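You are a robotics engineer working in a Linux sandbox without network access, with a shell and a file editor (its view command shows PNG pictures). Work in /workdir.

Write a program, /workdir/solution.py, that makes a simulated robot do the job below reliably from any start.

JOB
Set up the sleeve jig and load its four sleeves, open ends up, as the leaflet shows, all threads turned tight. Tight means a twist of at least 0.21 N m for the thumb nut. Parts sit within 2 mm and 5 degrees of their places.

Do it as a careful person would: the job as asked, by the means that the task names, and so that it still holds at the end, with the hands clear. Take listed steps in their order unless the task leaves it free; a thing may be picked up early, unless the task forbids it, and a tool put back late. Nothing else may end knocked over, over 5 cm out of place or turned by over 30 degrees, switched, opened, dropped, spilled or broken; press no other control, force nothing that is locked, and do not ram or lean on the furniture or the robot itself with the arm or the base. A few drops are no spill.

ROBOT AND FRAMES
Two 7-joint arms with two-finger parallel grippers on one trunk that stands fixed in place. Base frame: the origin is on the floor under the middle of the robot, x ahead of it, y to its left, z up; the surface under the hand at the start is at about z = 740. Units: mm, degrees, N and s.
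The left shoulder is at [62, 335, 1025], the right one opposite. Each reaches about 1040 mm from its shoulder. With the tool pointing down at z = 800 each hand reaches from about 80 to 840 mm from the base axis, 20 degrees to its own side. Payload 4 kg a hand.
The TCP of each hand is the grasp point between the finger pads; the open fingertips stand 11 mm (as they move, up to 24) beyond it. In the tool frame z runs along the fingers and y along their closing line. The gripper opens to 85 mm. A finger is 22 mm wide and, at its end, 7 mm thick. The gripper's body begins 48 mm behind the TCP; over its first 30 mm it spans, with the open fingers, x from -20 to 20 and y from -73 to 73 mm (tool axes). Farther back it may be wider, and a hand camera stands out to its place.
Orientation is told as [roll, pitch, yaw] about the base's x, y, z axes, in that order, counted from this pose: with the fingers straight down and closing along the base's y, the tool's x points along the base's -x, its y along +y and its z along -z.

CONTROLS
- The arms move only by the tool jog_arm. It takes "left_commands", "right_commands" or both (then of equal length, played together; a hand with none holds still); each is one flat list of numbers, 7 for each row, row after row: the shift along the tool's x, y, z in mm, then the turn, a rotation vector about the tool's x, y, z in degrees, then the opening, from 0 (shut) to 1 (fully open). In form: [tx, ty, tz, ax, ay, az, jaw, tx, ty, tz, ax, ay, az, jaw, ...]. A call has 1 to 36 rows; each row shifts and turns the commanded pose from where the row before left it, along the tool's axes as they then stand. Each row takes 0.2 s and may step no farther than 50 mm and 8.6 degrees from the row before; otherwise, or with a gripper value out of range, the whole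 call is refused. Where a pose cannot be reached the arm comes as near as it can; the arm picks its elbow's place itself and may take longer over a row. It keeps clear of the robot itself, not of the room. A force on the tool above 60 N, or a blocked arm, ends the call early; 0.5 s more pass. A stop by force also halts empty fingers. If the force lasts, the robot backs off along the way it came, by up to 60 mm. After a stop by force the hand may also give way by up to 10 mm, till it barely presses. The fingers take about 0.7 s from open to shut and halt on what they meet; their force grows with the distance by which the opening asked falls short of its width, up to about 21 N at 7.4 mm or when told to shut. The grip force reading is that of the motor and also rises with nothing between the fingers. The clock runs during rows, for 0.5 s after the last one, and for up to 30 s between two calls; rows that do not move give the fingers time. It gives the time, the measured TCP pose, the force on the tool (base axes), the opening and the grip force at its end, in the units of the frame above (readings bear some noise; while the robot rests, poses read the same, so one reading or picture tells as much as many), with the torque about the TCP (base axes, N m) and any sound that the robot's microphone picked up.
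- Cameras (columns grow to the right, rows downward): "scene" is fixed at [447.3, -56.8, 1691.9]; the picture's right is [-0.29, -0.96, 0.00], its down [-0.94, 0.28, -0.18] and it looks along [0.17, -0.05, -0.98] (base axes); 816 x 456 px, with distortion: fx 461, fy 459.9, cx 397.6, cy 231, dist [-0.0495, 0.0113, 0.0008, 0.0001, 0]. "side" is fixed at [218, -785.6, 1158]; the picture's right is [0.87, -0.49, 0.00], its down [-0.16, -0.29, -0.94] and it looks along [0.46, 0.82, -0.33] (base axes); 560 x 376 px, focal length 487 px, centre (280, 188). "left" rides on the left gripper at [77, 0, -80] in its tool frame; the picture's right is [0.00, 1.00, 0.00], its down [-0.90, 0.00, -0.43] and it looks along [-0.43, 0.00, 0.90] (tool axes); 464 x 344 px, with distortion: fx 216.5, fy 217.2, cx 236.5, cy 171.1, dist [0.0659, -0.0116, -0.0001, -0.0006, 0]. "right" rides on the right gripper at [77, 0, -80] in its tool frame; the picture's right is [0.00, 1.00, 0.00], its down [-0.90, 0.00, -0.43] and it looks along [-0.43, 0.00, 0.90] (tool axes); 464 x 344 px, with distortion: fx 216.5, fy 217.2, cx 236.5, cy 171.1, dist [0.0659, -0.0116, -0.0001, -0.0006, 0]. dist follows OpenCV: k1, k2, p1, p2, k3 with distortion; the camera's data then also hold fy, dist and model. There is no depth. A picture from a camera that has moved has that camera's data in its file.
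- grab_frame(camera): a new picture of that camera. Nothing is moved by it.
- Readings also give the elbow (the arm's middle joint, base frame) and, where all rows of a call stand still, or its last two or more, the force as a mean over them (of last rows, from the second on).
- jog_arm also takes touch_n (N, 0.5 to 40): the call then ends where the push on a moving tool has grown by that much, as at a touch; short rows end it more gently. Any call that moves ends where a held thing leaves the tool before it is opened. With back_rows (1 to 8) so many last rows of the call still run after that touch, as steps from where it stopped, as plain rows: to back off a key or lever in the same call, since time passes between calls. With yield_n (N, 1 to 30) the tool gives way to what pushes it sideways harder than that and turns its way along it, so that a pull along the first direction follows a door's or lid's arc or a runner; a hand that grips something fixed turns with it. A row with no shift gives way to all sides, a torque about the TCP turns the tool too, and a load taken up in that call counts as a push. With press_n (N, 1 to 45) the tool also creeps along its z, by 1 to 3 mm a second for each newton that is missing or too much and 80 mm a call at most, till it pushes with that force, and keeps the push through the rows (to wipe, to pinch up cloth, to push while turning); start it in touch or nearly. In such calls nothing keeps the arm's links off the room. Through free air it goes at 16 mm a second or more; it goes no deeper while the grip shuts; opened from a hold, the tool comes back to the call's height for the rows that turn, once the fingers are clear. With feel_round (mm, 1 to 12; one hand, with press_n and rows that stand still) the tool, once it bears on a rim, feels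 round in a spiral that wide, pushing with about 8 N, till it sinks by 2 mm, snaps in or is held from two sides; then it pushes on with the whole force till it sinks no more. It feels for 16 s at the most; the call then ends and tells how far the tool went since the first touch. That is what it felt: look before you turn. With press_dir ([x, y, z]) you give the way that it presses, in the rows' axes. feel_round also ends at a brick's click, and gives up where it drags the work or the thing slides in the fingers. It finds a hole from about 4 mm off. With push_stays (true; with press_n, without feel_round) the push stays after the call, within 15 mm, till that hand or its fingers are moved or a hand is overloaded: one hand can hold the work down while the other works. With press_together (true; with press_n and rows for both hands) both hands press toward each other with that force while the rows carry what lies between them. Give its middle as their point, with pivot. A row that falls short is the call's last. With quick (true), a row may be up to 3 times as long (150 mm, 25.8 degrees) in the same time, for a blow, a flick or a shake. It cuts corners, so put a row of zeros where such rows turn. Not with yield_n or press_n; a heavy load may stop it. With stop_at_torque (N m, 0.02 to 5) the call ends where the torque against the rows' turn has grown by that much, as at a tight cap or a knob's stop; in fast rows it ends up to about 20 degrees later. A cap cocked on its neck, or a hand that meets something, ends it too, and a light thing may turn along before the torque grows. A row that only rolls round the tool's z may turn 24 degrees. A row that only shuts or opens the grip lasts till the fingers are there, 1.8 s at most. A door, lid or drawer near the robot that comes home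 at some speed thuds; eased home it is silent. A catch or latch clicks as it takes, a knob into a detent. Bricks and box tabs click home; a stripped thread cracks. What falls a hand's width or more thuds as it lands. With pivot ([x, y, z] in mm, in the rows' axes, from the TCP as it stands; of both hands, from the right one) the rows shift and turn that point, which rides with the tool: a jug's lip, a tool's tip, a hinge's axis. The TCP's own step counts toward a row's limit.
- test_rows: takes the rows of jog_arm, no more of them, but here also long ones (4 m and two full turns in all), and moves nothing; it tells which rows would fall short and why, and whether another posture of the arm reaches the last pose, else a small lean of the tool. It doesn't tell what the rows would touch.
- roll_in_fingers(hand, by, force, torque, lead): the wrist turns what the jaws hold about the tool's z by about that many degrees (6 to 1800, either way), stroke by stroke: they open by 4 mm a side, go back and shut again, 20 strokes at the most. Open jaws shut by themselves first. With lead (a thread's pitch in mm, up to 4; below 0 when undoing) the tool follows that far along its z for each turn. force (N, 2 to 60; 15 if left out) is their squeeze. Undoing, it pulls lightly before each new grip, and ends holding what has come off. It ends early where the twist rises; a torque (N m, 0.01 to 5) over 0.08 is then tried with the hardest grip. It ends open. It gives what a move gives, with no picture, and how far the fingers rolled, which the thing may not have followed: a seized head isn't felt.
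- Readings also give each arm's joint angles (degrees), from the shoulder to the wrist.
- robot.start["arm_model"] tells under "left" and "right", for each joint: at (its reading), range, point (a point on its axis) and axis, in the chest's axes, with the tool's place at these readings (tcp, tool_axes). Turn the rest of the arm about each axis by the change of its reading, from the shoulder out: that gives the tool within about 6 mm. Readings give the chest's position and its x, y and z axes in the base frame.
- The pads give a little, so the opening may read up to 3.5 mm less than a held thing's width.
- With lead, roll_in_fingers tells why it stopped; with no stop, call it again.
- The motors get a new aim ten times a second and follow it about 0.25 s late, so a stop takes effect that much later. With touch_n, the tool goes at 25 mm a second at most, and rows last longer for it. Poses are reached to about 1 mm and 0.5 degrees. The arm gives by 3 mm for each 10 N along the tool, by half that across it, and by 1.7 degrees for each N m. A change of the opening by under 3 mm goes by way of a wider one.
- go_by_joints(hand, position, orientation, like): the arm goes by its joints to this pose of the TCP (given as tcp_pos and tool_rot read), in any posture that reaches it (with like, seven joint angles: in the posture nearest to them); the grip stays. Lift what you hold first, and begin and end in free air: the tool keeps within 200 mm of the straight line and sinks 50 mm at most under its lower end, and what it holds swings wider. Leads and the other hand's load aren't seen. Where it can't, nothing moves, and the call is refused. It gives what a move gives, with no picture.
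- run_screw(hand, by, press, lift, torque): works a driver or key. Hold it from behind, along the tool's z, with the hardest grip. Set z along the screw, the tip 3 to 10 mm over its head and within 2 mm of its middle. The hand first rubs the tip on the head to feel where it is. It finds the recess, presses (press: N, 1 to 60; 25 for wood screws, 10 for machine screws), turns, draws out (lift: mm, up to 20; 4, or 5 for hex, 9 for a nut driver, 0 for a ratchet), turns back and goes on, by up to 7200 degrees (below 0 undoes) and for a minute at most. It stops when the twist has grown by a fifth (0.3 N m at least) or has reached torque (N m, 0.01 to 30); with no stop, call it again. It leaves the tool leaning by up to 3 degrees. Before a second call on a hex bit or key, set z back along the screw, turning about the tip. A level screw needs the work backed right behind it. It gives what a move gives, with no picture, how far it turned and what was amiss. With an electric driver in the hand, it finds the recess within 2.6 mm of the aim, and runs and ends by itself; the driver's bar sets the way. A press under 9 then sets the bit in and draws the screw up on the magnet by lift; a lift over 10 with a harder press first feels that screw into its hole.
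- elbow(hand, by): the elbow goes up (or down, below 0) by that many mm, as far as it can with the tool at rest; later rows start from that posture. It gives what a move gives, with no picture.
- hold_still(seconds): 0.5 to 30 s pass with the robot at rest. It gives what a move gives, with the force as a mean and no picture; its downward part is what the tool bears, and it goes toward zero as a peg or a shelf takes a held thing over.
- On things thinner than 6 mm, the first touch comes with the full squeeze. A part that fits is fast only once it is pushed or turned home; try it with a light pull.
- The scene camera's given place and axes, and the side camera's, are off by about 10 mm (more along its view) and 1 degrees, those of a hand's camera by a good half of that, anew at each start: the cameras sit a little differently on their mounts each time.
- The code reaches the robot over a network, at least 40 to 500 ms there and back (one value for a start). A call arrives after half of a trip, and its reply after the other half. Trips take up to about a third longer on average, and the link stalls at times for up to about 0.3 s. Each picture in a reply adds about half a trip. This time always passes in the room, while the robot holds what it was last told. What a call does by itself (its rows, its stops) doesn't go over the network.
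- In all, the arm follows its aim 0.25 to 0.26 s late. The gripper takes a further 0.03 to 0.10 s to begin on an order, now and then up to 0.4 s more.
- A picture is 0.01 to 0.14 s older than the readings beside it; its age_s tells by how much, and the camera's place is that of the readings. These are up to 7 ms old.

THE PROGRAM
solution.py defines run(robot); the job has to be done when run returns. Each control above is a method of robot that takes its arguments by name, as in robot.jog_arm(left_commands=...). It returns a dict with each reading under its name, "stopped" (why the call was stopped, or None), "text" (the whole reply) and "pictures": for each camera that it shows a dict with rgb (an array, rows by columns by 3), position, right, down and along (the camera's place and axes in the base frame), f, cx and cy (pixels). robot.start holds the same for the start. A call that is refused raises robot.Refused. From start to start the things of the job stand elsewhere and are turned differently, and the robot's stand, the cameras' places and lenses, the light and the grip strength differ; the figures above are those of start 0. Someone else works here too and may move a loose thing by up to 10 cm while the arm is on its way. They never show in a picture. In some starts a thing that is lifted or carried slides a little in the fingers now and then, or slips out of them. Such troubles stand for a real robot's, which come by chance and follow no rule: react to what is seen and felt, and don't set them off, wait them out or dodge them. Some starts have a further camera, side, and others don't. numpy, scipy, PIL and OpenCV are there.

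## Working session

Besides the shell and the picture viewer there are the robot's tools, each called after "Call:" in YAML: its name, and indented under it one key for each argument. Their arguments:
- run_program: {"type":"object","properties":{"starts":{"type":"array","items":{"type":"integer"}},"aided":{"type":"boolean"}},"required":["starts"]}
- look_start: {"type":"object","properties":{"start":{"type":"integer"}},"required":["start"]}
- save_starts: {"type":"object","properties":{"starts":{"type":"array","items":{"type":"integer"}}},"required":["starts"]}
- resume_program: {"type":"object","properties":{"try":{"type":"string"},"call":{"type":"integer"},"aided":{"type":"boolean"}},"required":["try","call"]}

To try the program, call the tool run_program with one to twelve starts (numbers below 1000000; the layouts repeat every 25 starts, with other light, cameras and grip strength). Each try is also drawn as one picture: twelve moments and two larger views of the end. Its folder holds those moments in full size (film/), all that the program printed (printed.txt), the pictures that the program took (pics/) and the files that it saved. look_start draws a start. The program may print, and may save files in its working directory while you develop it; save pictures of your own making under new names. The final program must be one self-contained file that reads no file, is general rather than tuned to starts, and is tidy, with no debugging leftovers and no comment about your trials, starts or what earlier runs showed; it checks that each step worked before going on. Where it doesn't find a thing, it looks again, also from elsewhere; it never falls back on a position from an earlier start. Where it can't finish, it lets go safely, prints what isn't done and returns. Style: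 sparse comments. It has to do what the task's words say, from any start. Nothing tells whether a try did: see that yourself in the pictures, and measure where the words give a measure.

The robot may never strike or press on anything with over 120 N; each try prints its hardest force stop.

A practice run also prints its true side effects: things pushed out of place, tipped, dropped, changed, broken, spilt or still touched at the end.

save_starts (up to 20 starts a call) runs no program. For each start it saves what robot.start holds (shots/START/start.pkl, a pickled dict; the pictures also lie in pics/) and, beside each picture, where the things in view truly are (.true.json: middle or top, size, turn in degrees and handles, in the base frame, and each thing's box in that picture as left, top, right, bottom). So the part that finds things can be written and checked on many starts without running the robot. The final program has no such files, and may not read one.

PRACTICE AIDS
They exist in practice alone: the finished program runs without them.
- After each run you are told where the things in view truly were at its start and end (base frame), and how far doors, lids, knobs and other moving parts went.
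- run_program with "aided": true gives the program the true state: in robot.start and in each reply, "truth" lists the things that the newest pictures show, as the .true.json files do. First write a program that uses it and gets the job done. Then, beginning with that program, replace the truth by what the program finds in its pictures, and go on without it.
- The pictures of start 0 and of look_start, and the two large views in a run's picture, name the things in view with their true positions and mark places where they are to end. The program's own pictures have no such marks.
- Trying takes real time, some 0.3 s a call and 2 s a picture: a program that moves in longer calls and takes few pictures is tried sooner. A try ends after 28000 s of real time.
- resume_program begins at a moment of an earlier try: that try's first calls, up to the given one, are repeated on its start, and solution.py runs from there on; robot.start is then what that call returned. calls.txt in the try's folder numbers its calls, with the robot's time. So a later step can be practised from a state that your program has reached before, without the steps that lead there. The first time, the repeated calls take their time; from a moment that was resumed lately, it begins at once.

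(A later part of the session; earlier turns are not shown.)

```bash
cd /workdir; cat dev/p4b_find.py dev/p4c_round.py dev/wrap.py dev/inject.py dev/rec.py
```

```text
def filled(views, kind, pose):
    """The part of the thing's body that shows its colour, in the view where that is largest."""
    return max(view.share(kind.colour, pose(0.8 * kind.surface)) for view in views)


def hidden(point, eye, solids):
    sight = np.linspace(point, eye, 60)
    return any(solid.distance(sight).min() < 0 for solid in solids)


def sightings(view, kind, solids):
    """Where patches of this part's colour, and of no more than its size, meet the solids; the largest first."""
    for area, pixel, thickness in blobs(view, kind.colour):
        line = view.camera.pos + np.arange(40, 700, 2)[:, None] * view.ray(pixel)
        hit = (np.min([solid.distance(line + -min(kind.radius, 9) * Z) for solid in solids], 0) < 0).argmax()
        offset = view.camera.local(line[hit])
        size = area / view.focal.prod() * offset[2] ** 3 / norm(offset)
        if hit and 0.15 < size / (kind.width * max(kind.height, 20)) < 2.6 and thickness * (size / area) ** 0.5 < 2 * kind.width:
            yield line[hit]


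def fit_near(views, kind, pose, reach):
    """Fits a part that has at most slid or rolled along the level that it is on."""
    yaws = steps(12, 3) if abs(pose.axis[2]) < 0.95 else [0]
    poses = [pose.nudged(np.r_[0, 0, 0, 0, 0, yaw]) for yaw in yaws]
    _, pose = search(views, kind.outline, poses, grid(steps(reach, 1), steps(reach, 1), [0]))
    return refine(views, kind.outline, pose, [3, 3, 0.3, 0.3, 0.3, 3 * (len(yaws) > 1)], spans=(1.6, 1.4, 1.2))


def fit_standing(view, kind, place, bench):
    """The score and pose of a part that stands on the bench where the view shows this place."""
    pose, support = fit_near([view], kind, Pose(view.on_level(view.project(place), bench + kind.height / 2)), 6)
    return support * filled([view], kind, pose), pose


def fit_bridge(views, guess, bench, max_pitch, max_yaw):
    """Searches by turns for the bridge's attitude, its place along its length and its roll. Returns a score and the pose."""
    def best(poses, *shifts):
        return search(views, BRIDGE.outline, poses, grid(*shifts) @ guess.rot.T)[1]

    def tilts(pose, pitches, yaws):
        return [pose.nudged(np.r_[0, 0, 0, pitch, 0, yaw], guess.rot) for pitch in pitches for yaw in yaws]
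    fits = [(0.0, guess)]
    for first_roll in (0, 45, -45):
        pose = best(tilts(guess.turned(first_roll * Y), steps(max_pitch, 3), steps(max_yaw, 1.2)), steps(10, 2), [0], steps(18, 3))
        for reach in (120, 9):
            pose = search(views, BRIDGE.outline, [pose], steps(reach, 1.5)[:, None] * pose.rot[:, 1])[1]
            pose = best([pose.turned(roll * Y) for roll in steps(48, 12)], steps(6, 1.5), [0], steps(8, 2))
            pose = best(tilts(pose, steps(3, 1.5), steps(0.7, 0.7)), steps(2, 1), steps(2, 2), steps(6, 2))
        pose, support = refine(views, BRIDGE.outline, pose, [4, 4, 4, 3, 8, 2], pose.rot)
        if lowest(BRIDGE, pose) > bench - 5:
            fits.append((support * (0.8 + 0.2 * abs(pose.axis[2])), pose))
    return max(fits, key=lambda fit: fit[0])


def spot_bridge(views, jig, leaflet, fallen):
    """Fits of the bridge as it lies on the mat, or, if it has fallen, on the jig."""
    def allowed(places):
        return (leaflet.distance(places) > 12) & (jig.local(places)[..., 1] > OTHER_STATION)
    body, around = [(0, 0, 9, 135)], [(-24, 0, 4, 135), (24, 0, 4, 135), (0, 156, 12, 5), (0, -156, 12, 5)]
    bench, yaws = jig.pos[2] + BENCH, np.arange(-90, 90, 2)
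    chart = Chart(views, jig.pos, bench + 20)
    score, guess = chart.best_match(body, chart.bench, around, yaws, allowed)
    if score > 0.25:
        yield fit_bridge(views, guess, bench, 6, 2.4)
    for level in (60, 30) if fallen else ():
        chart = Chart(views, jig.pos, bench + level, 330)
        yield fit_bridge(views, chart.best_match(body, 1 - chart.pale, around, yaws, allowed)[1], bench, 21, 6)


def spot_leaflet(chart, jig):
    """The middle of the leaflet's lower edge."""
    def allowed(places):
        local = jig.local(places)
        return (local[..., 0] > 70) & (np.abs(local[..., 1]) < 200)
    score, pose = chart.best_match([(8, 0, 6, 200), (50, 0, 20, 180)],
                                   chart.bench, [(-6, 0, 4, 200), (6, 225, 4, 10), (6, -225, 4, 10)], np.arange(-24, 25, 1.5), allowed)
    return pose if score > 0.2 else None


def fit_holder(views, jig):
    _, pose = search(views, holder_outline, [jig @ Pose(HOLDER)], grid(steps(24, 1.5), steps(24, 1.5), [0]))
    return refine(views, holder_outline, pose, [3, 3, 0.5, 0, 0, 2])


def fit_held(views, load):
    """The held part's pose in the tool frame, allowing for a downward slide or a twist between the pads."""
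    kind, pads, down = load.kind, Pose([0, 0, 14]), unit(-Z @ views[0].tool.rot * [1, 0, 1])
    views = [view.on_tool() for view in views]
    # The camera cannot tell the part's distance, so the fit keeps to shifts across the line of sight.
    sideways = unit(cross(Y, load.pose.pos - views[0].camera.pos))
    axes = np.c_[sideways, Y, cross(sideways, Y)]
    spread = [2, 0.4, 0, 0.4, 1.5, 0.4] if kind is BRIDGE else [0.5, 0.4, 0, 0.5, 1.0, 0.5]

    def telling(eye):
        """The edges that such a slide moves."""
        model = kind.outline(eye)
        return model[(np.abs(model[:, 3:] @ load.pose.rot[1]) > 0.4) | (kind is BRIDGE)]
    poses = [pads.turned(tilt * Y) @ pads.inverse() @ load.pose for tilt in sorted(steps(30, 1.5), key=abs)]
    _, found = search(views, telling, poses, np.arange(-3, 20)[:, None] * down)
    kept, slid = (refine(views, kind.outline, pose, spread, axes, spans=(2, 1.5, 1.2))[0] for pose in (load.pose, found))
    scores = [search(views, telling, [pose], steps(1.2, 0.4)[:, None] * sideways)[0] for pose in (kept, slid)]
    shift = norm(views[0].project(slid(kind.surface)) - views[0].project(kept(kind.surface))).max()
    _dbg('kept', scores[0], 'slid', scores[1], slid.pos - load.pose.pos, turn_of(slid.rot @ kept.rot.T), shift)
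    return slid if scores[1] > 1.3 * scores[0] + 0.05 and shift > 3 else kept


class Patch:
    """The patch of a part's colour that a view shows near a place."""

    def __init__(self, view, kind, place):
        self.view, self.kind = view, kind
        reach = int((kind.height / 2 + 45) * view.focal[0] / max(view.camera.local(place)[2], 50))
        self.corner = np.clip(np.round(view.project(place)).astype(int) - reach, 0, view.size - 1)
        window = np.s_[self.corner[1]:self.corner[1] + 2 * reach, self.corner[0]:self.corner[0] + 2 * reach]
        self.free = view.free[window]
        coloured = view.colours[kind.colour][window] & self.free
        _, labels, stats, middles = cv2.connectedComponentsWithStats(coloured.astype(np.uint8))
        weight = stats[:, 4] / (1 + (3.5 * norm(middles + self.corner - view.project(place)) / reach) ** 2)
        weight[0] = 0
        self.mask = (labels == weight.argmax()) & (labels > 0)
        self.ray = view.ray(middles[weight.argmax()] + self.corner) if self.mask.sum() > 30 else None

    def overlap(self, pose):
        body = np.zeros(self.mask.shape, np.uint8)
        pixels = self.view.project(pose(0.97 * self.kind.surface)) - self.corner
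        cv2.fillConvexPoly(body, cv2.convexHull(np.round(8 * pixels).astype(np.int32)), 1, shift=3)
        body = (body > 0) & self.free
        return (body & self.mask).sum() / max((body | self.mask).sum(), 1)


def overlap(patches, pose):
    return np.mean([patch.overlap(pose) for patch in patches])


def fits_askew(views, patches, kind, centre):
    """Poses at any tilt in which the part covers its patches, each with its support by edges."""
    axes = [turn(yaw * Z) @ turn(tilt * Y) @ Z for tilt, step in ((30, 45), (60, 30), (90, 15)) for yaw in range(0, 360, step)]
    starts = []
    for pose in sorted((Pose(centre, frame_along(axis)) for axis in axes), key=lambda pose: -overlap(patches, pose)):
        if all(abs(pose.axis @ other.axis) < 0.85 for other in starts):
            starts.append(pose)
    for start in starts[:5] + [Pose(centre)]:
        twist = minimize(lambda t: -overlap(patches, start.nudged(np.r_[t, 0], start.rot)), np.zeros(5), method="Nelder-Mead",
                         options={"initial_simplex": np.vstack([np.zeros(5), np.diag([4, 4, 4, 12, 12])]), "maxfev": 120}).x
        rough = start.nudged(np.r_[twist, 0], start.rot)
        for pose in (rough, rough.turned(180 * X)):
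            _, pose = search(views, kind.outline, [pose], grid(*[steps(3, 1)] * 3))
            yield refine(views, kind.outline, pose, [2, 2, 2, 6, 6, 0], pose.rot, spans=(2, 1.5, 1.2))


def fits_at_rest(views, kind, places):
    """The best poses standing, lying and standing on its head at one of these places, each with its support by edges."""
    lying = [(90, yaw) for yaw in (range(0, 180, 5) if kind in SLEEVES.values() else range(0, 360, 12))]
    middle = np.median(places, 0)
    for attitudes in ([(0, 0)], lying, [(180, 0)]):
        _, pose = search(views, kind.outline, [resting(kind, middle, *attitude) for attitude in attitudes], places - middle)
        yield refine(views, kind.outline, pose, [2, 2, 0.05, 0, 0, 4], spans=(2, 1.5, 1.2))


def fit_round(views, kind, place, solids, confusing):
    """A score and a round part's pose, however it rests, from close views. Its ends may be swapped."""
    patches = [Patch(view.without(confusing), kind, place) for view in views]
    patches = [patch for patch in patches if patch.ray is not None]
    if len(patches) < 2:
        return 0.0, Pose(place)
    across = [np.eye(3) - np.outer(patch.ray, patch.ray) for patch in patches]
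    centre = np.linalg.solve(sum(across) + 0.01 * np.eye(3),
                             sum(a @ patch.view.camera.pos for a, patch in zip(across, patches)) + 0.01 * place)
    fits = [(support * overlap(patches, pose), pose) for pose, support in fits_askew(views, patches, kind, centre)]
    centre = max(fits, key=lambda fit: fit[0])[1].pos
    fits = [(score, pose) for score, pose in fits if lowest(kind, pose) > solids[0].top - 1]
    places = put_down(centre + grid(steps(8, 1), steps(8, 1), [0]), solids)
    fits += [(1.3 * support * overlap(patches, pose), pose) for pose, support in fits_at_rest(views, kind, places)]
    return max(fits, key=lambda fit: fit[0])


def fit_by_edges(views, kind, place, solids):
    """Like fit_round, for a part that does not stand out by its colour."""
    places = put_down(place + grid(steps(54, 1.8), steps(54, 1.8), [0]), solids)
    return max(((0.43 * support, pose) for pose, support in fits_at_rest(views, kind, places)), key=lambda fit: fit[0])


def openness(views, kind, pose):
    """About 1 if the end at +z looks open and -1 if it looks shut; 0 if no view faces it.

    A bore is dark. The shut end of a lying sleeve is dark too, but it mirrors the green mat."""
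    top, total, weights = kind.height / 2, 0.0, 1e-6
    middle = pose(np.vstack([ring(share * kind.bore, top, 8)[:, :3] for share in (0.2, 0.5)]))
    for view in views:
        eye = pose.local(view.camera.pos) - top * Z
        if unit(eye)[2] < 0.4 or not view.sees(middle).all():
            continue
        if kind in NESTS.values():
            face = pose(ring((kind.bore + kind.radius) / 2, top, 24)[:, :3])
            verdict = np.log(view.colour_at(face).max() / view.colour_at(middle).max()) / 0.3 - 1
        elif pose.axis[2] > 0.7:
            wall = pose(kind.radius * heading(bearing(eye)) + (top - np.arange(5, 14, 2)[:, None]) * Z)
            verdict = np.log(view.colour_at(wall)[0] / view.colour_at(middle)[0]) / 0.4
        else:
            beside = [view.colour_at(middle + shift * cross(pose.axis, Z)) for shift in steps(2, 1)]
            redness = max(np.log(red / green) for red, green, _ in beside)
            verdict = (redness - 0.5) / 0.3 if kind.colour == "copper" else (redness + 0.22) / 0.12
        weight = (100 * unit(eye)[2] / norm(eye)) ** 4
        total, weights = total + weight * verdict, weights + weight
    return total / weights


def open_end_lead(views, kind, pose):
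    """How much more the end at +z looks open than the other one."""
    ends = [openness(views, kind, end) for end in (pose, pose.turned(180 * X))]
    _dbg('ends', ends)
    return ends[0] - ends[1]


# ---- development wrapper ----
import pickle as _pk, time as _tm, traceback as _tb
np.set_printoptions(precision=1, suppress=True, linewidth=200)
class _Rec:
    def __init__(s, robot):
        s._r = robot; s.start = robot.start; s.Refused = robot.Refused; s.log = [('start', {}, s._strip(robot.start))]; s.n = 0
        s.f = open('calls.log', 'w'); s.truth = None
    def _strip(s, rep):
        return {k: ({c: {a: b for a, b in p.items() if a != 'rgb'} for c, p in v.items()} if k == 'pictures' else v) for k, v in rep.items()}
    def __getattr__(s, name):
        def call(**k):
            rep = getattr(s._r, name)(**k); s.n += 1
            s.log.append((name, k, s._strip(rep)))
            h = k.get('hand') or k.get('camera') or ('left' if 'left_commands' in k else 'right')
            ex = {a: (b[:110] if isinstance(b, str) else b) for a, b in rep.items() if not a.startswith(('left_', 'right_', 'chest', 'stopped in', 'stops so')) and a not in ('text', 'pictures', 'truth', 'clock', 'taken') and b is not None and 'joints allow' not in a}
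            o = {a: b for a, b in k.items() if 'commands' not in a and a not in ('hand', 'camera')}
            if h + '_tcp_pos' in rep:
                g = lambda a: str(rep[h + '_' + a]).replace(',', '')
                print(s.n, rep['clock'], h[0], name[:4], o or '', g('tcp_pos'), g('tool_rot'), 'F', g('wrist_force'), 'Tz', rep[h + '_ft_torque'][2], 'o', g('opening'), 'j7', rep[h + '_joint angles'][6], ex or '', file=s.f, flush=True)
            else:
                print(s.n, h[0], name, ex or '', file=s.f, flush=True)
            if 'truth' in rep: s.truth = rep['truth']
            return rep
        return call
_real_run = run
def run(robot):
    global _REC
    _REC = r = _Rec(robot); t = _tm.time()
    try: _real_run(r)
    finally:
        _pk.dump(r.log, open('log.pkl', 'wb')); print('real time', round(_tm.time() - t), 'cpu', round(_tm.process_time()))
def _dbg(*a):
    print(f'[{_REC.n} {_REC.clock():.0f}]', *[round(float(x), 2) if isinstance(x, float) else x for x in a], flush=True)
def _truth(kind, pose):
    t = _REC.truth
    if not t: return ''
    t = [q for q in (t['things'] if isinstance(t, dict) else t) if q['name'] == kind.name]
    if not t: return 'truth: none'
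    q = min(t, key=lambda q: norm(q['centre'] - pose.pos))
    return f"truth-est {np.array(q['centre']) - pose.pos} tilt {q['tilt']} yaw {q['yaw']}"
_Rec.clock = lambda s: next(r['clock'] for _, _, r in s.log[::-1] if 'clock' in r)


# ---- development: deliberate drops ----
import random as _rnd
_P = dict(nest=0.35, bridge=0.4, nut=0.5, sleeve=0.6); _MAX = dict(nest=2, bridge=1, nut=2, sleeve=3); _NOSCREW = True
_count = dict.fromkeys(_P, 0); _play = Hand.play; _R = None
def _dropping_play(self, poses, **options):
    global _R
    _R = _R or _rnd.Random(int(sum(self.robot.start['left_tcp_pos']) * 10) + _SEED)
    key = self.load and self.load.kind.name.split()[-1]
    if key and not options and norm(flat(poses[-1].pos - self.aim.pos)) > 60 and _count[key] < _MAX[key] and _R.random() < _P[key]:
        _count[key] += 1
        far = [i for i, p in enumerate(poses) if norm(flat(p.pos - self.aim.pos)) > 20 and norm(flat(p.pos - poses[-1].pos)) > 10]
        r = _R.choice(far); batch = (poses[:r + 5] + [poses[-1]] * 5)[:r + 5][:36]
        rows = self.rows(batch); c = rows[self.name + '_commands']
        for i in range(r, min(r + 3, len(batch))): c[7 * i + 6] = (self.opening + 10) / 85
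        self.call('jog_arm', **rows); self.lose_aim(); self.play([self.aim]) if False else None
        _dbg('*** DROPPED', self.load.kind.name, 'near', batch[r].pos)
        self.lost, self.load = self.load, None
        raise Setback('dropped on purpose')
    return _play(self, poses, **options)
Hand.play = _dropping_play
_SEED = 0
if _NOSCREW:
    Job.tighten = lambda self, hand, slot: None
    _seated = Job.judge
    Job.judge = lambda self, hand, slot, views: (True, 1) if slot.kind is NUT else _seated(self, hand, slot, views)

def _work_on(self, step):
    for slot in step:
        for _ in range(8):
            try:
                if not slot.done:
                    _dbg('-----', slot)
                    self.fill(slot)
            except Setback as setback:
                print(f"{slot}: {setback}")
                self.recover(slot)
                if 'was found' in str(setback): break
Job.work_on = _work_on
import sys,re; sys.path.insert(0,'/workdir/dev')
from off import *
g=code('p1_core.py','p2_vision.py','p3_hand.py','p4_world.py','p4b_find.py','p4c_round.py'); globals().update({k:v for k,v in g.items() if k[0]!='_'})
g['_dbg']=lambda *a:None
K={k.name:k for k in (*NESTS.values(),*SLEEVES.values(),NUT,BRIDGE)}
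def mounts(run):
    M={}
    for l in open(f'/workdir/runs/{run}/printed.txt'):
        m=re.search(r'calibrated (\w+) \[(.*?)\]',l)
        if m: M[m[1]]=np.array(m[2].split(),float)
    return M
def view(run,n,F={}):
    if run not in F: F[run]=frames(run,g)
    fr,log=F[run]; f=[f for f in fr if f[0]==n][0]
    return View(f[2],mounts(run)[f[1]],f[3],f[4]),log[n][2]
def crop(v,im,p,sc,r=60):
    u=v.project(p).astype(int); u=np.clip(u,r,v.size-r)
    return im[(u[1]-r)*sc:(u[1]+r)*sc,(u[0]-r)*sc:(u[0]+r)*sc]

def tr(rep,name,near):
    t=rep.get('truth')
    if not t: return None
    t=t['things'] if isinstance(t,dict) else t
    t=[q for q in t if q['name']==name]
    return min(t,key=lambda q:norm(q['centre']-np.array(near))) if t else None
def scene(run,name):
    L=open(f'/workdir/runs/{run}/printed.txt').read()
    m=re.search(r'calibrated right \[.*?\] \[(.*?)\] (\S+)',L); jig=Pose(np.array(m[1].split(),float),turn(float(m[2])*Z))
    h=np.array(re.search(r'holder \[(.*?)\]',L)[1].split(),float); holder=jig@Pose(h)
    S=fixtures(jig,holder)
    if 'sleeve' in name or 'nut' in name: S.append(Thing(BRIDGE,jig@Pose([0,0,29])))
    return jig,holder,S
def last_views(run,n,count=3):
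    fr,_=frames(run,g) if run not in view.__defaults__[0] else view.__defaults__[0][run]
    ns=[f[0] for f in fr if f[0]<=n][-count:]
    return [view(run,k)[0] for k in ns],view(run,ns[-1])[1]
```

```bash
cd /workdir; sed -n 1,310p dev/p5_job.py
```

```text
class Workplace:
    """What is known of the bench, and how the hands move and look about on it."""

    def __init__(self, robot):
        self.hands = self.right, self.left = Hand(robot, "right"), Hand(robot, "left")
        self.jig = self.holder = self.leaflet = self.chart = None
        self.fixed, self.loose = [], []
        self.upset = False
        self.steps = [[Slot(NESTS[colour], y, POCKET_FLOOR, 0, 0, 38) for y, colour, _ in STATIONS],
                      [Slot(BRIDGE, 0, POST_SHOULDER, STUD_TOP, 0, 28)],
                      [Slot(NUT, y, BRIDGE_TOP, STUD_TOP, BRIDGE_TOP, 4) for y in POSTS],
                      [Slot(SLEEVES[metal], y, NEST_FLOOR, BRIDGE_TOP, BRIDGE_TOP, 50) for y, _, metal in STATIONS]]
        self.slots = sum(self.steps, [])

    @property
    def bench(self):
        return self.jig.pos[2] + BENCH

    def things(self):
        return self.loose + [slot.thing for slot in self.slots if slot.thing]

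    def solids(self, but=None):
        return self.fixed + [thing for thing in self.things() if thing is not but]

    def missing(self, kind):
        return sum(slot.kind is kind for slot in self.slots) > sum(thing.kind is kind for thing in self.things())

    def route(self, hand, goal):
        """The lowest way to the goal that keeps the hand and its load clear of everything."""
        start, solids = hand.aim, self.solids()
        if not solids:
            return [goal]
        cloud = hand_cloud(round(max(hand.jaw, hand.opening)))
        if hand.load:
            cloud = np.vstack([cloud, hand.load.pose(hand.load.kind.surface)])

        def room(pose):
            return gaps(pose(cloud), solids, 20.0).min()
        ends = [(pose.pos, room(pose)) for pose in (start, goal)]

        def shortfall(pose):
            return min([11.0 if hand.load else 16.0] + [gap - 1.5 + 0.1 * norm(pose.pos - end) for end, gap in ends]) - room(pose)
        best = (np.inf, None)
        for back, rise, swerve in itertools.product((0, 90), (0, 15, 35, 55, 90, 140), (0, -85, 85) if hand.load else (0,)):
            first, last = (pose + (max(start.pos[2], goal.pos[2]) + rise - pose.pos[2]) * Z + -back * X for pose in (start, goal))
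            via = [start, *map(hand.drawn_in, (first, last + swerve * X, last)), goal]
            goals = [pose for before, pose in zip(via, via[1:-1]) if min(norm(pose.pos - p.pos) for p in (before, goal)) > 3]
            for goals in [[goal]] * (best[1] is None) + [goals + [goal]]:
                worst = -np.inf
                for pose in hand.course(goals, 16):
                    worst = max(worst, shortfall(pose)) if worst < best[0] else worst
                best = min(best, (worst, goals), key=lambda option: option[0])
                if best[0] <= 0:
                    return goals
        if best[0] > 9:
            raise Setback("there is no clear way for the hand")
        return best[1]

    def park(self, hand):
        if not hand.parked:
            hand.move(*self.route(hand, Pose([330, 430 * hand.side, 1000], tool_rot(90 * hand.side))))
            hand.parked = True

    def travel(self, hand, goal):
        self.park(self.left if hand is self.right else self.right)
        hand.parked = False
        hand.move(*self.route(hand, goal))

    def look_from(self, hand, pose):
        self.travel(hand, hand.drawn_in(pose))
        return hand.look()

    def look_down(self, hand, place, yaw=90):
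        hand.jaw = 85.0
        return self.look_from(hand, Pose(place, tool_rot(hand.side * yaw)))

    def stances(self, hand, point, directions):
        """(direction, tool pose) for those directions from which the camera gets a clear, close look at the point."""
        solids = [solid for solid in self.solids() if solid.distance(point) > 0]
        for direction in directions:
            for distance in (135, 170, 210, 260):
                tool = hand.peering(point, direction, distance)
                if hand.reaches(tool) and gaps(tool(hand_cloud(85)), self.solids(), 20.0).min() > 14:
                    if not hidden(point + 12 * direction, tool(hand.eye), solids):
                        yield direction, tool
                    break

    def look_round(self, point, count):
        """Close views of the point from sides that are well apart, with the hand that took them."""
        directions = [turn(yaw * Z) @ turn(slope * Y) @ Z for slope in (48, 26) for yaw in range(0, 360, 30)]
        options = {hand: list(self.stances(hand, point, directions)) for hand in self.hands}
        hand = max(self.hands, key=lambda hand: len(options[hand]) - 5 * hand.parked)
        chosen = options[hand][:1]
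        while len(chosen) < min(count, len(options[hand])):
            chosen.append(max(options[hand], key=lambda option: min(angle(option[0], other) for other, _ in chosen)))
        hand.jaw = 85.0
        tools = sorted((tool for _, tool in chosen), key=hand.winding, reverse=hand.winding(hand.aim) > 160)
        return hand, [self.look_from(hand, tool) for tool in tools]

    def find_jig(self):
        for place in ((560, -60, 1020), (560, -280, 1020), (520, 120, 1020), (420, -100, 1060), (640, -200, 1040)):
            view = self.look_down(self.right, place)
            self.jig = spot_jig(view, SURFACE - BENCH)
            if self.jig:
                self.lay_out(self.jig @ Pose(HOLDER), self.jig @ Pose([170, 0, BENCH]))
                return view
        raise Setback("the jig was not found")

    def lay_out(self, holder, leaflet_edge):
        self.holder, self.leaflet = holder, leaflet_solid(leaflet_edge)
        self.fixed = fixtures(self.jig, holder) + [self.leaflet, leaflet_solid(self.jig @ Pose([170, -570, BENCH]))]

    def calibrate(self, hand, views, stances):
        for extra, needed in ((stances, 0.62), (((150, 20), (60, 25), (240, 15)), 0.45)):
            for winding, lean in extra:
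                rot = hand.facing(self.jig.pos, winding, lean)
                views.append(self.look_from(hand, Pose(self.jig.pos - 125 * rot[:, 2], rot)))
            hand.mount, hand.jig, agreement = calibrate(views, self.jig, hand is self.left)
            _dbg('calibrated', hand.name, hand.mount, hand.jig.pos, bearing(hand.jig.rot[:, 0]), agreement)
            for view in views:
                view.remount(hand.mount)
            if agreement > needed:
                return
        raise Setback(f"the {hand.name} camera could not be calibrated on the jig")

    def get_bearings(self):
        right = [self.find_jig(), self.look_down(self.right, self.jig([-20, 170, 215]))]
        self.calibrate(self.right, right, ((200, 10), (110, 35), (20, 10), (20, 35)))
        self.jig = self.right.jig
        holder_view = self.look_down(self.right, self.jig(HOLDER) + 140 * Z)
        left = [self.look_down(self.left, self.jig([-20, 220, 215]))]
        self.calibrate(self.left, left, ((200, 20), (110, 35), (25, 20)))
        views = right + left + [holder_view]
        self.chart = Chart(views, self.jig.pos, self.bench + 3)
        holder, support = fit_holder([holder_view], self.jig)
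        edge = spot_leaflet(self.chart, self.jig)
        _dbg('holder', self.jig.local(holder.pos), support, 'leaflet', edge and self.jig.local(edge.pos))
        self.lay_out(holder, edge or self.jig @ Pose([170, 0, BENCH]))
        self.read_holder(holder_view)
        self.take_stock(views)

    def read_holder(self, view):
        for hole in HOLDER_HOLES:
            pose = self.holder @ Pose(hole + (HOLE_FLOOR + 32.5) * Z)
            kind = SLEEVES["copper" if filled([view], SLEEVES["copper"], pose) > 0.25 else "aluminium"]
            support = fit_near([view], kind, pose, 1)[1]
            _dbg('hole', kind.name, support, filled([view], SLEEVES["copper"], pose))
            if support > (0.38 if self.upset and kind.colour == "aluminium" else 0.25) and self.is_new(pose.pos, kind):
                self.loose.append(Thing(kind, pose))

    def is_new(self, place, kind):
        return self.missing(kind) and all(thing.distance(place) > 6 for thing in self.things() if thing.kind is kind)

    def look_alikes(self, kind):
        """The hulls of known things that have about this part's colour."""
        alike = {"brass": ("brass", "copper"), "copper": ("copper", "brass", "red"), "aluminium": ("aluminium", "grey")}
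        known = [thing for thing in self.things() if thing.kind.colour in alike.get(kind.colour, (kind.colour,))]
        return [solid.corners(2.5) for solid in known + (self.fixed[2:] if kind.colour == "aluminium" else [])]

    def suspects(self, view, kind):
        """Places at which the view shows an unaccounted patch of this part's colour."""
        for place in sightings(view.without(self.look_alikes(kind)), kind, self.fixed):
            on_bench = self.fixed[1].distance(place) < 110 or view.share("bench", place + ring(45, 0, 24)[:, :3]) > 0.5
            if on_bench and min(solid.distance(place) for solid in (self.leaflet, self.fixed[2], self.fixed[-1])) > 3:
                yield place

    def notice(self, views):
        """Forgets loose things whose places show bare bench, and adds missing ones that stand on it."""
        for view, thing in itertools.product(views, self.loose):
            if thing.kind.width > 10 and view.share("bench", thing.pose(0.6 * thing.kind.surface)) > 0.75 and thing in self.loose:
                _dbg('gone', thing.kind.name, thing.pose.pos)
                self.loose.remove(thing)
        kinds = [kind for kind in (*NESTS.values(), NUT) if self.missing(kind) and not self.upset]
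        found = [(*fit_standing(view, kind, place, self.bench), kind, view.camera.pos) for view in views for kind in kinds
                 for place in self.suspects(view, kind)]
        for score, pose, kind, eye in sorted(found, key=lambda fit: -fit[0]):
            if score > 0.33 and self.is_new(pose.pos, kind) and not hidden(pose(kind.height / 2 * Z), eye, self.solids()):
                _dbg('noticed', kind.name, pose.pos, score)
                self.loose.append(Thing(kind, pose))

    def take_stock(self, views):
        self.notice(views)
        if self.missing(BRIDGE) and len(views) > 1:
            for score, pose in spot_bridge(views, self.jig, self.leaflet, self.upset and len(views) < 6):
                _dbg('bridge', pose.pos, turn_of(pose.rot), score, _truth(BRIDGE, pose))
                if score > 0.4:
                    self.loose.append(Thing(BRIDGE, pose))
                    break

    def inspect(self, kind, place):
        """Finds out from all round how a part rests near this place, and which is its open end."""
        def clear(view, point):
            others = [thing for thing in self.things() if thing.kind.width == kind.width]
            return view.past(self.solids(), point).without(thing.corners(1.5) for thing in others)
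        hand, views = self.look_round(place, 3)
        cleared = [clear(view, place) for view in views]
        score, pose = fit_round(cleared, kind, place, self.solids(), self.look_alikes(kind))
        if score < 0.18 and kind.colour == "aluminium" and len(views) > 1:
            score, pose = fit_by_edges(cleared, kind, place, self.solids())
        _dbg('inspected', kind.name, place, pose.pos, pose.axis, score, _truth(kind, pose))
        if score < 0.18:
            return
        if kind is not NUT:
            views = [clear(view, pose.pos) for view in views]
            for end in (pose, pose.turned(180 * X)):
                if end.axis[2] > -0.4 and abs(open_end_lead(views, kind, pose)) < 1.6:
                    face = end(kind.height / 2 * Z)
                    toward = [unit(turn(yaw * Z) @ end.axis + rise * Z) for rise in (0.55, 0.9) for yaw in (0, 25, -25)]
                    tools = [tool for _, tool in self.stances(hand, face, toward)]
                    for tool in sorted(tools, key=lambda tool: round(norm(tool(hand.eye) - face)))[:1]:
                        views.append(clear(self.look_from(hand, tool), face))
            if open_end_lead(views, kind, pose) < 0:
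                pose = pose.turned(180 * X)
        _dbg('rests', pose.pos, pose.axis, _truth(kind, pose))
        self.loose.append(Thing(kind, pose))

    def search_for(self, kind, hint):
        """Looks over the bench, beginning at the hint, until no part of this kind is missing."""
        lookouts = [(self.right, -20, 120, 90), (self.right, -20, -110, 90), (self.right, -120, -380, 60), (self.right, 30, -60, 180),
                    (self.right, -150, -60, 20), (self.right, 60, 60, 10), (self.right, 40, -280, 0), (self.left, -20, 200, 90),
                    (self.left, 30, 200, 170), (self.left, -150, 200, 20), (self.left, -20, 0, 90), (self.left, 60, 300, 10)]
        if hint is not None:
            x, y, _ = self.jig.local(hint)
            hand = min(self.hands, key=lambda hand: hand.parked)
            lookouts[:0] = [(hand, min(x, 60), y, 90), (hand, min(x, 60), y, 200)]
        if kind in SLEEVES.values():
            self.read_holder(self.look_down(self.right, self.holder.pos + 140 * Z))
        views, tried = [], []
        for hand, x, y, yaw in lookouts:
            if not self.missing(kind):
                return
            views.append(self.look_down(hand, self.jig([x, y, 190]), yaw))
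            self.take_stock(views)
            places = list(self.suspects(views[-1], kind))[:2] if kind is not BRIDGE else []
            if kind.colour == "aluminium" and len(views) in (2, 7):
                places += [self.holder.pos + 25 * Z] if len(views) == 2 else list(self.jig(grid([0], [-100, 0, 100], [20])))
            for place in places:
                if self.missing(kind) and all(norm(place - other) > 25 for other in tried):
                    tried.append(place)
                    self.inspect(kind, place)

    def examine(self, thing, view):
        """Corrects a loose thing's pose from a close view."""
        kind, needed = thing.kind, 0.3
        clear = view.past(self.solids(thing), thing.pose.pos)
        ground = put_down([thing.pose.pos], self.solids(thing))[0, 2]
        if kind is BRIDGE:
            poses = [thing.pose.nudged(np.r_[0, 0, 0, 0, 0, yaw]) for yaw in steps(6, 1.5)]
            across = unit(cross(thing.pose.rot[:, 1], Z))
            _, pose = search([view], kind.outline, poses, grid(steps(15, 1.5), steps(108, 3)) @ [across, thing.pose.rot[:, 1]])
            pose, support = refine([view], kind.outline, pose, [3, 3, 0.7, 1, 1, 2], pose.rot)
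        elif abs(thing.pose.axis[2]) > 0.99 and ground > lowest(kind, thing.pose) + 8:
            pose, support = refine([view], kind.outline, thing.pose, [0.5, 0.5, 0.2, 0.7, 0.7, 0], floor=ground)
            needed = 0.15
        else:
            pose, support = fit_near([clear], kind, thing.pose, 9)
        _dbg('examined', kind.name, pose.pos, pose.axis, support, filled([clear], kind, pose), _truth(kind, pose))
        if support < needed or filled([clear], kind, pose) < 0.2:
            self.loose.remove(thing)
            raise Setback(f"the {kind.name} is not as it was seen")
        thing.pose = pose
        self.notice([view])


class Job(Workplace):
    APPROACH = 65.0
    THREAD_LEAD = 1.25
    ROUNDS, ATTEMPTS = 3, 4

    def __init__(self, robot):
        super().__init__(robot)
        self.hint, self.failed_grips, self.awkward = None, [], []

    def ways_in(self, hand, slot, load, leeway=1.0):
        """The tool poses in which the hand can seat its load."""
        if (slot.kind is NUT and abs(load.pose.pos[0]) > 2.2) or (slot.kind is BRIDGE and abs(load.pose.axis[1]) > 0.12):
            return []
        return [tool for tool in seatings(hand.jig @ slot.seat, load)
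                if lean_of(tool) < leeway * slot.max_lean and lowest_fingertip(tool, 0) > hand.jig.pos[2] + slot.rim - 1
                and hand.reaches(tool + slot.depth * Z) and hand.reaches(tool + (slot.depth + 34) * Z)]

    def detour(self, hand, slot, load):
        """The cost of the setting down and gripping anew that this hold would call for."""
        return 0 if self.ways_in(hand, slot, load) else 150 if slot.kind is BRIDGE else 150 + 1.5 * best_rest(load, 0.0)

    def plan_grip(self, slot):
        """The cheapest (hand, thing, tool pose, width, opening) for fetching a part to the slot."""
        options = []
        for thing in self.loose:
            if thing.kind is slot.kind:
                in_the_way = thing.kind in NESTS.values() and self.fixed[1].distance(thing.pose.pos * [1, 1, 0] + self.bench * Z) < 0.1
                urgency = 600 * in_the_way + 0.3 * self.jig.local(thing.pose.pos)[1]
                options += [(cost - urgency, thing, tool, span) for tool, span, cost in grasps(thing)]
        best, detours = (np.inf, None), {}
        for (cost, thing, tool, span), hand in itertools.product(sorted(options, key=lambda option: option[0]), self.hands):
            if cost > best[0]:
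                break
            if not hand.reaches(tool):
                continue
            load = held(thing, tool, span)
            key = (hand.name, *np.round(load.pose.axis, 2), *np.round(load.pose.pos))
            if key not in detours:
                detours[key] = self.detour(hand, slot, load)
            cost += detours[key] + 12 * hand.parked + 0.04 * abs(hand.winding(tool) - hand.winding(hand.aim))
            cost += 0.01 * norm(tool.pos - hand.aim.pos) + sum(
                80 * (norm(tool.pos - other.pos) < 15 and norm(turn_of(tool.rot @ other.rot.T)) < 25) for other in self.failed_grips)
            for spare, extra in ((18, 0), (11, 12), (6, 30)):
                if cost + extra < best[0]:
```

```bash
cd /workdir; sed -n 311,600p dev/p5_job.py
```

```text
                    opening = round(span + spare)
                    sweep = np.vstack([tool(hand_cloud(opening) - back * Z) for back in (0, 22, 44, self.APPROACH)])
                    total = cost + extra + crowding(sweep, self.solids(thing))
                    best = min(best, (total, (hand, thing, tool, span, opening)), key=lambda option: option[0])
        if best[1] is None:
            thing = next(thing for thing in self.loose if thing.kind is slot.kind)
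            if any(norm(thing.pose.pos - place) < 8 for place in self.awkward):
                self.dislodge(thing)
            self.loose.remove(thing)
            self.awkward.append(thing.pose.pos)
            self.hint, self.upset = thing.pose.pos, True
            raise Setback(f"the {slot.kind.name} could not be gripped where it was")
        _dbg('grip plan', best[1][0].name, best[1][2].pos, *yaw_and_lean(best[1][2].rot), best[1][3:], best[0], 'slant', angle(held(*best[1][1:4]).pose.axis, -Z))
        return best[1]

    def pick(self, slot):
        for _ in range(3):
            hand, thing, tool, span, opening = self.plan_grip(slot)
            hand.jaw, before, self.hint = opening, thing.pose, thing.pose.pos
            self.failed_grips.append(tool)
            self.examine(thing, self.look_from(hand, tool + -self.APPROACH * tool.axis))
            self.failed_grips.pop()
            tool = thing.pose @ before.inverse() @ tool
            if norm(thing.pose.pos - before.pos) < 6 and crowding(tool(hand_cloud(opening)), self.solids(thing)) < np.inf:
                break
        else:
            raise Setback(f"the {slot.kind.name} keeps changing its place")
        self.failed_grips.append(tool)
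        hand.move(tool + -32 * tool.axis)
        self.loose.remove(thing)
        if not hand.feel(tool, 5):
            hand.settle(tool, 0.9)
        elif norm(hand.pose.pos - tool.pos) > 3:
            raise Setback(f"the fingers met something beside the {slot.kind.name}")
        hand.shut()
        if not (6 < hand.opening < 35 if slot.kind is BRIDGE else -3.5 < hand.opening - span < 3):
            raise Setback(f"the fingers missed the {slot.kind.name}")
        self.failed_grips.pop()
        hand.load = held(thing, hand.pose, hand.opening)
        hand.move(hand.aim + 40 * Z, step=12)
        return hand

    def roomiest(self, hand, tools, but=None):
        cloud = hand_cloud(round(hand.opening + 9))
        costs = [crowding(tool(cloud), self.solids(but)) + 0.05 * abs(hand.winding(tool) - hand.winding(hand.aim))
                 + 0.5 * lean_of(tool) + 0.1 * max(0, norm(hand.to_wrist(tool)) - 650) for tool in tools]
        return tools[np.argmin(costs)] if min(costs, default=np.inf) < np.inf else None

    def let_go(self, hand):
        hand.open(min(hand.opening + 9, 85))
        hand.move(hand.aim + 55 * unit(Z - hand.aim.axis), step=20)

    def clearings(self, kind):
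        """Places on bare bench, the best for setting this part down first."""
        places = self.jig(grid(np.arange(-220, 61, 28), np.arange(-280, 400, 28), [BENCH]))
        area = (grid(steps(30, 10), steps(160, 20), [0]) if kind is BRIDGE
                else np.vstack([ring(radius, 0, 12)[:, :3] for radius in (12, 32, 52)]))
        room = [min(gaps(place + area + 5 * Z, self.solids()[1:], 45.0)) if self.chart.is_bare(place + area) else -np.inf
                for place in places]
        costs = 0.12 * norm(places - [500, 0, self.bench]) - room
        return [places[i] for i in np.argsort(costs) if room[i] > -20]

    def set_aside(self, hand):
        """Puts the held part on the bench, as nearly upright as this hold allows."""
        load, kind = hand.load, hand.load.kind
        hand.measure_load(15)
        tilt = best_rest(load, -6.0)

        def erectable(pose):
            return any(hand.reaches(tool) and hand.reaches(tool + -self.APPROACH * tool.axis) and tool.rot[2, 0] > 0
                       for tool, _, _ in side_grasps(kind, pose, self.bench + 1, (42,)) if abs(tool.rot[2, 1]) < 0.1)
        for place in self.clearings(kind)[:40]:
            spots = [resting(kind, place, tilt, yaw) for yaw in range(0, 360, 180 if kind is BRIDGE else 20 if tilt == 90 else 360)]
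            tools = [(tool, self.bench + 1 - headroom(tool, hand.opening))
                     for spot in spots if tilt != 90 or erectable(spot) for tool in seatings(spot, load)]
            tool = self.roomiest(hand, [tool + max(lift, 0) * Z for tool, lift in tools if lift < 7.5 and hand.reaches(tool)])
            if tool:
                _dbg('set aside', tilt, place, *yaw_and_lean(tool.rot))
                self.travel(hand, tool + 22 * Z)
                hand.feel(tool + -4 * Z, 2.5, 3)
                pose = tool @ load.pose
                self.let_go(hand)
                self.loose.append(Thing(kind, resting(kind, place, 0) if kind is BRIDGE else pose + (self.bench - lowest(kind, pose)) * Z))
                return
        raise Setback(f"there is no room to set the {kind.name} down")

    def dislodge(self, thing):
        """Sets the shut fingertips on a part that cannot be gripped and draws it into the open."""
        body, cloud = thing.pose(thing.kind.surface), hand_cloud(0)
        walls = [solid for solid in self.solids(thing) if solid.corners()[:, 2].max() > body[:, 2].min() + 4]
        top, best = flat(thing.pose.pos) + body[:, 2].max() * Z, (np.inf, None)
        for way in map(heading, range(0, 360, 20)):
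            rooms = [gaps(body + step * way, walls, 25.0).min() for step in (0, 6, 15, 28, 45)]
            if min(rooms) < min(rooms[0], 0) - 1:
                continue
            for hand, yaw, lean, offset in itertools.product(self.hands, range(0, 360, 45), (0, 25), (-3, 3, 9)):
                rot = tool_rot(bearing(way) + yaw, lean * cross(Z, way))
                tool = gripping(top + offset * way, rot[:, 1], rot[:, 2], 0, top[2])
                cost = lean + 2 * abs(offset + 3) + 12 * hand.parked - 2 * sum(rooms)
                if cost < best[0] and hand.reaches(tool) and hand.reaches(tool + 45 * way):
                    cost += crowding(np.vstack([tool(cloud) + step for step in (20 * Z, 0, 20 * way, 45 * way)]), self.solids(thing))
                    best = min(best, (cost, (hand, tool, way)), key=lambda option: option[0])
        if best[1]:
            hand, tool, way = best[1]
            _dbg('dislodge', hand.name, tool.pos, *yaw_and_lean(tool.rot), way, best[0])
            hand.shut()
            self.travel(hand, tool + 25 * Z)
            hand.feel(tool + -3 * Z, 2, 3)
            hand.move(hand.aim + -1.2 * Z)
            hand.feel(hand.aim + 45 * way, 14)
            hand.move(hand.aim + 40 * Z, step=20)

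    def sight(self, hand, slot):
        """Measures the held part and its seat on the way down; returns the tool pose that joins them."""
        before = hand.load.pose
        view = hand.measure_load(-20)
        covers = [thing.corners(1) for thing in [Thing(slot.kind, hand.pose @ hand.load.pose)] + self.things()
                  if thing.pose.pos[2] > self.jig.pos[2] + 10]
        jig, agreement = refine([view.without(covers)], jig_outline, hand.jig, [0.7, 0.7, 0.1, 0, 0, 0.1])
        seat = (jig if agreement > 0.4 else hand.jig) @ slot.seat
        _dbg('held', slot.kind.name, hand.load.pose.pos - before.pos, turn_of(hand.load.pose.rot @ before.rot.T),
             _truth(slot.kind, hand.pose @ hand.load.pose), 'jig', jig.pos - hand.jig.pos, bearing(jig.rot[:, 0]), agreement)
        tool = nearest_seating(seat, hand.load, hand.aim)
        blocked = crowding(tool(hand_cloud(round(hand.opening))) + 2 * Z, self.solids()) == np.inf
        if blocked or not self.ways_in(hand, slot, hand.load, 1.12):
            raise Setback(f"the {slot.kind.name} has slid too far in the fingers")
        return tool

    def push_down(self, hand, slot, tool):
        """Lowers the part until it bears; True if it has then gone most of the way in."""
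        gap, slack = np.inf, slot.depth + 1 if slot.kind is NUT else 2.0
        for force in (5, 9, 12, 12):
            hand.feel(hand.aim + (tool.pos[2] - 5 - hand.aim.pos[2]) * Z, force, 3)
            before, gap = gap, hand.pose.pos[2] - tool.pos[2]
            _dbg('gap', gap, hand.force)
            if gap < slack or gap > before - 0.5:
                break
        return gap < max(slack, slot.depth / 3)

    def seat(self, hand, slot, tool):
        self.travel(hand, tool + (slot.depth + 34) * Z)
        for attempt in range(3):
            tool = self.sight(hand, slot)
            above = tool + (slot.depth + 3) * Z
            hand.move(above)
            hand.settle(above)
            if self.push_down(hand, slot, tool):
                return
            if slot.kind is BRIDGE or attempt:
                hand.wiggle(1.0 + 0.4 * attempt) if slot.kind is BRIDGE else hand.feel_for_hole(4)
                if self.push_down(hand, slot, tool):
                    return
            hand.move(hand.aim + (above.pos[2] + 31 - hand.aim.pos[2]) * Z, step=8)
        raise Setback(f"the {slot} does not go in")

    def take_hold_on_stud(self, slot):
        """Grips a thumb nut that already sits on its stud."""
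        load = Thing(NUT, Pose([0, 0, tip_length(NUT.width) - 2], TOOL_DOWN))
        for hand in sorted(self.hands, key=lambda hand: hand.parked):
            tool = self.roomiest(hand, self.ways_in(hand, slot, load), slot.thing)
            if tool:
                hand.jaw = NUT.width + 16
                self.travel(hand, tool + 30 * Z)
                hand.feel(tool, 5)
                hand.settle(tool)
                return hand
        raise Setback(f"the {slot} is out of reach")

    def tighten(self, hand, slot):
        for _ in range(6):
            rolled = hand.screw(self.THREAD_LEAD, 0.32)
            hand.shut()
            if abs(hand.opening - NUT.width) > 4:
                self.lose_track(slot)
                raise Setback("the thumb nut has left its stud")
            tight = hand.resists(0.26)
            _dbg('rolled', rolled, hand.pose.pos, tight, hand.torque * 100)
            if tight:
                return
        self.lose_track(slot)
        raise Setback("the thumb nut does not get tight")

    def judge(self, hand, slot, views):
        """Whether the views show the part in its seat, and how open its upper end looks."""
        kind, seat, rim = slot.kind, hand.jig @ slot.seat, hand.jig.pos[2] + slot.rim - 1
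        top = seat((kind.height / 2 - 3) * Z)
        views = [view.past(self.solids(slot.thing), top) for view in views] if kind is not BRIDGE else views
        _, pose = search(views, kind.outline, [seat], grid([0], [0], np.arange(-9, 25)), rim)
        play = 1.2 if kind in SLEEVES.values() else 0.4
        pose, support = refine(views, kind.outline, pose, [play, play, 3, play, play, 0.1], floor=rim)
        shown = pose(0.8 * kind.surface)
        colour = max(view.share(kind.colour, shown[shown[:, 2] > rim + 2]) for view in views)
        opening = openness(views, kind, pose) if kind not in (BRIDGE, NUT) else 1.0
        _dbg('seated?', slot, pose.pos - seat.pos, support, colour, 'open', opening, _truth(kind, pose))
        return support > 0.3 and colour > 0.3 and norm(pose.pos - seat.pos) < (5 if kind in SLEEVES.values() else 2.5), opening

    def lose_track(self, slot):
        slot.thing, self.hint, self.upset = None, self.jig(slot.seat.pos), True

    def confirm(self, hand, slot):
        """Books the slot as done if the part is seen in it, from here or else from round about."""
        seat = self.jig @ slot.seat
        slot.thing = Thing(slot.kind, seat)
        seated, opening = self.judge(hand, slot, [hand.look()])
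        if not seated or opening < 0.4:
            hand, views = self.look_round(seat(slot.kind.height / 2 * Z), 3)
            seated, opening = self.judge(hand, slot, views) if views else (seated, opening)
        if not seated:
            self.lose_track(slot)
            raise Setback(f"the {slot.kind.name} is not seated")
        if opening < 0:
            slot.thing = None
            self.loose.append(Thing(slot.kind, seat.turned(180 * X)))
            raise Setback(f"the {slot.kind.name} is upside down")
        slot.done = True

    def fill(self, slot):
        """One go at a slot: it is filled, or a part for it is put down better placed."""
        if slot.thing:
            hand = self.take_hold_on_stud(slot) if slot.kind is NUT else min(self.hands, key=lambda hand: hand.parked)
        else:
            if self.missing(slot.kind):
                self.search_for(slot.kind, self.hint)
            if not any(thing.kind is slot.kind for thing in self.loose):
                raise Setback(f"no {slot.kind.name} was found")
            hand = self.pick(slot)
            tool = self.roomiest(hand, self.ways_in(hand, slot, hand.load))
            if tool is None:
                return self.set_aside(hand)
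            self.seat(hand, slot, tool)
            slot.thing = Thing(slot.kind, self.jig @ slot.seat)
        if slot.kind is NUT:
            self.tighten(hand, slot)
        if hand.jaw == 0:
            self.let_go(hand)
        self.confirm(hand, slot)

    def recover(self, slot):
        """Leaves both hands empty and in free air."""
        for hand in self.hands:
            if hand.load:
                with reported():
                    hand.move(hand.aim + 20 * Z, step=10)
                    self.set_aside(hand)
            if hand.load:
                with reported():
                    hand.feel(hand.aim + (self.bench - hand.aim.pos[2]) * Z, 3)
                hand.lost, hand.load = hand.load or hand.lost, None
            if hand.lost:
                self.hint, self.upset, hand.lost = (self.hint + hand.pose.pos) / 2, True, None
                if slot.kind is not NUT and norm(flat(hand.pose.pos - self.jig(slot.seat.pos))) < 30:
                    slot.thing = Thing(slot.kind, self.jig @ slot.seat)
            if hand.pose.pos[2] < self.bench + 140:
                with reported():
                    hand.open(hand.jaw or min(hand.opening + 8, 85))
                    hand.move(hand.drawn_in(hand.aim + 50 * unit(Z - hand.aim.axis)), step=20)

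    def work_on(self, step):
        """Fills the slots of one step of the leaflet, coming back to those that did not work."""
        for _, slot, _ in itertools.product(range(self.ROUNDS), step, range(self.ATTEMPTS)):
            try:
                if not slot.done:
                    _dbg('-----', slot)
                    self.fill(slot)
            except Setback as setback:
                print(f"{slot}: {setback}")
                self.recover(slot)
        if not all(slot.done for slot in step):
            raise Setback("This step could not be finished.")

    def finish(self):
        for hand in self.hands:
            with reported():
                self.park(hand)
        undone = [str(slot) for slot in self.slots if not slot.done]
        print("Not done: " + "; ".join(undone) if undone else "The jig is set up and loaded.")


def run(robot):
    job = Job(robot)
    with reported():
        job.get_bearings()
        for step in job.steps:
            job.work_on(step)
    job.finish()
```

```bash
cd /workdir; cat /tmp/t55.py; cat dev/off.py; ls runs; cat /tmp/t54.py
```

```text
exec(open('/workdir/dev/rec.py').read())
import json
for run in sys.argv[1:]:
    L=open(f'/workdir/runs/{run}/printed.txt').read()
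    s=int(run.split('start')[1])%25
    T=[q for f in glob.glob(f'/workdir/shots/{s}/pics/*.true.json') for q in (lambda t:t['things'] if isinstance(t,dict) else t)(json.load(open(f)))]
    log=pickle.load(open(f'/workdir/runs/{run}/log.pkl','rb')); T+=things(log)
    jig,holder,S=scene(run,'x')
    lf={(tuple(np.round(jig.local(q['centre']))),q['yaw']) for q in T if q['name']=='leaflet' and abs(q['centre'][1]-jig.pos[1])<250}
    print(run,re.search(r'leaflet.*',L)[0],[(np.array(a),b) for a,b in lf])
import sys,glob,pickle,cv2,numpy as np,time
def code(*names):
    g={'__name__':'sol'}
    exec(compile(''.join(open('/workdir/dev/'+n).read() for n in names),'sol','exec'),g); return g
np.set_printoptions(precision=2,suppress=True,linewidth=200)
def frames(run,g):
    """[(call number, hand, picture, tool pose, opening)] and the log"""
    log=pickle.load(open(f'/workdir/runs/{run}/log.pkl','rb'))
    files=[f for f in sorted(glob.glob(f'/workdir/runs/{run}/pics/*.png'),key=lambda f:int(f.split('/')[-1].split('_')[0])) if not f.split('/')[-1].startswith('000_')]
    out=[]; last=log[0][2]
    for n,(name,k,rep) in enumerate(log):
        if 'left_tcp_pos' in rep: last=rep
        if name=='grab_frame':
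            h=k['camera']; pic=dict(rep['pictures'][h]); f=files[len(out)]; pic['rgb']=cv2.imread(f)[:,:,::-1].copy(); pic['file']=f
            if h not in('left','right'): out.append((n,h,pic,None,None)); continue
            rot=g['Rotation'].from_euler('xyz',last[h+'_tool_rot'],degrees=True).as_matrix()@g['TOOL_DOWN']
            out.append((n,h,pic,g['Pose'](last[h+'_tcp_pos'],rot),last[h+'_opening']))
    return out,log
def things(log,upto=None):
    T={}
    for name,k,rep in log[:upto]:
        t=rep.get('truth')
        if t:
            for q in (t['things'] if isinstance(t,dict) else t): T[q['name'],tuple(q['centre'])]=q
    return list(T.values())
def show(v,items=(),sc=2,mask=False):
    im=cv2.resize(np.clip(v.raw[:,:,::-1],0,255).astype(np.uint8),None,fx=sc,fy=sc,interpolation=cv2.INTER_CUBIC)
    if mask:
        cs,_=cv2.findContours(cv2.resize(v.free.astype(np.uint8),im.shape[1::-1],interpolation=0),cv2.RETR_LIST,cv2.CHAIN_APPROX_NONE); cv2.drawContours(im,cs,-1,(0,255,255),1)
    for o,p in items:
        for u in v.trace(o,p)[1]: cv2.circle(im,(int(round((u[0]+.5)*sc-.5)),int(round((u[1]+.5)*sc-.5))),1 if sc>2 else 0,(255,0,255),-1)
    return im
def colours(v):
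    im=np.zeros(v.raw.shape,np.uint8)
    for k,c in dict(bench=(0,90,0),grey=(200,200,200),brass=(0,255,255),copper=(0,120,255),red=(0,0,255),blue=(255,0,0)).items(): im[v.colours[k]]=c
    return im
def tile(ims,cols,out='/tmp/m.png'):
    h=max(i.shape[0] for i in ims); w=max(i.shape[1] for i in ims)
    W=np.zeros((h*((len(ims)+cols-1)//cols),w*cols,3),np.uint8)
    for k,i in enumerate(ims): W[h*(k//cols):h*(k//cols)+i.shape[0],w*(k%cols):w*(k%cols)+i.shape[1]]=i
    cv2.imwrite(out,W)
003_start8
004_start0
005_start0
006_start0
007_start1
007_start10
007_start14
007_start8
008_start0
008_start1
009_start22
009_start4
010_start5
010_start8
011_start16
011_start33
012_start41
012_start58
013_start31
013_start43
013_start44
013_start49
014_start27
014_start28
014_start32
014_start34
014_start36
014_start37
014_start38
014_start40
014_start42
014_start45
014_start46
014_start48
exec(open('/workdir/dev/rec.py').read())
import json
for run in sys.argv[1:]:
    fr,log=frames(run,g)
    L=open(f'/workdir/runs/{run}/printed.txt').read()
    m=re.search(r'\[(\d+) \d+\] holder \[',L)
    if not m: continue
    end=int(m[1]); s=int(run.split('start')[1])%25
    T=[q for f in glob.glob(f'/workdir/shots/{s}/pics/*.true.json') for q in (lambda t:t['things'] if isinstance(t,dict) else t)(json.load(open(f)))]
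    q=[q for q in T if q['name']=='guide bridge'][0]
    jig,holder,S=scene(run,'x')
    lf=re.search(r'leaflet \[(.*?)\]',L); leaflet=leaflet_solid(jig@Pose(np.array(lf[1].split(),float) if lf else [170,0,-45]))
    V=[view(run,f[0])[0] for f in fr if f[0]<=end]
    sets=[V,V[:2]]
    extra=[int(m[1]) for m in re.finditer(r'\[(\d+) \d+\] bridge \[',L)][1:]
    for n in extra:
        ns=[f[0] for f in fr if f[0]<=n][-2:]
        vs=[view(run,k) for k in ns]; t=tr(vs[-1][1],'guide bridge',jig.pos)
        if t: sets.append(([v for v,_ in vs],t))
    for vs in sets:
        t=q
        if isinstance(vs,tuple): vs,t=vs
        t0=time.time(); out=[]
        for sup,pose in spot_bridge(vs,jig,leaflet,False):
            out.append(f"{sup:.2f} {pose.pos-t['centre']} tilt {angle(pose.axis*np.sign(pose.axis[2]),Z):.0f}/{t['tilt']}")
        print(run,len(vs),' | '.join(out),round(time.time()-t0,1),flush=True)
```

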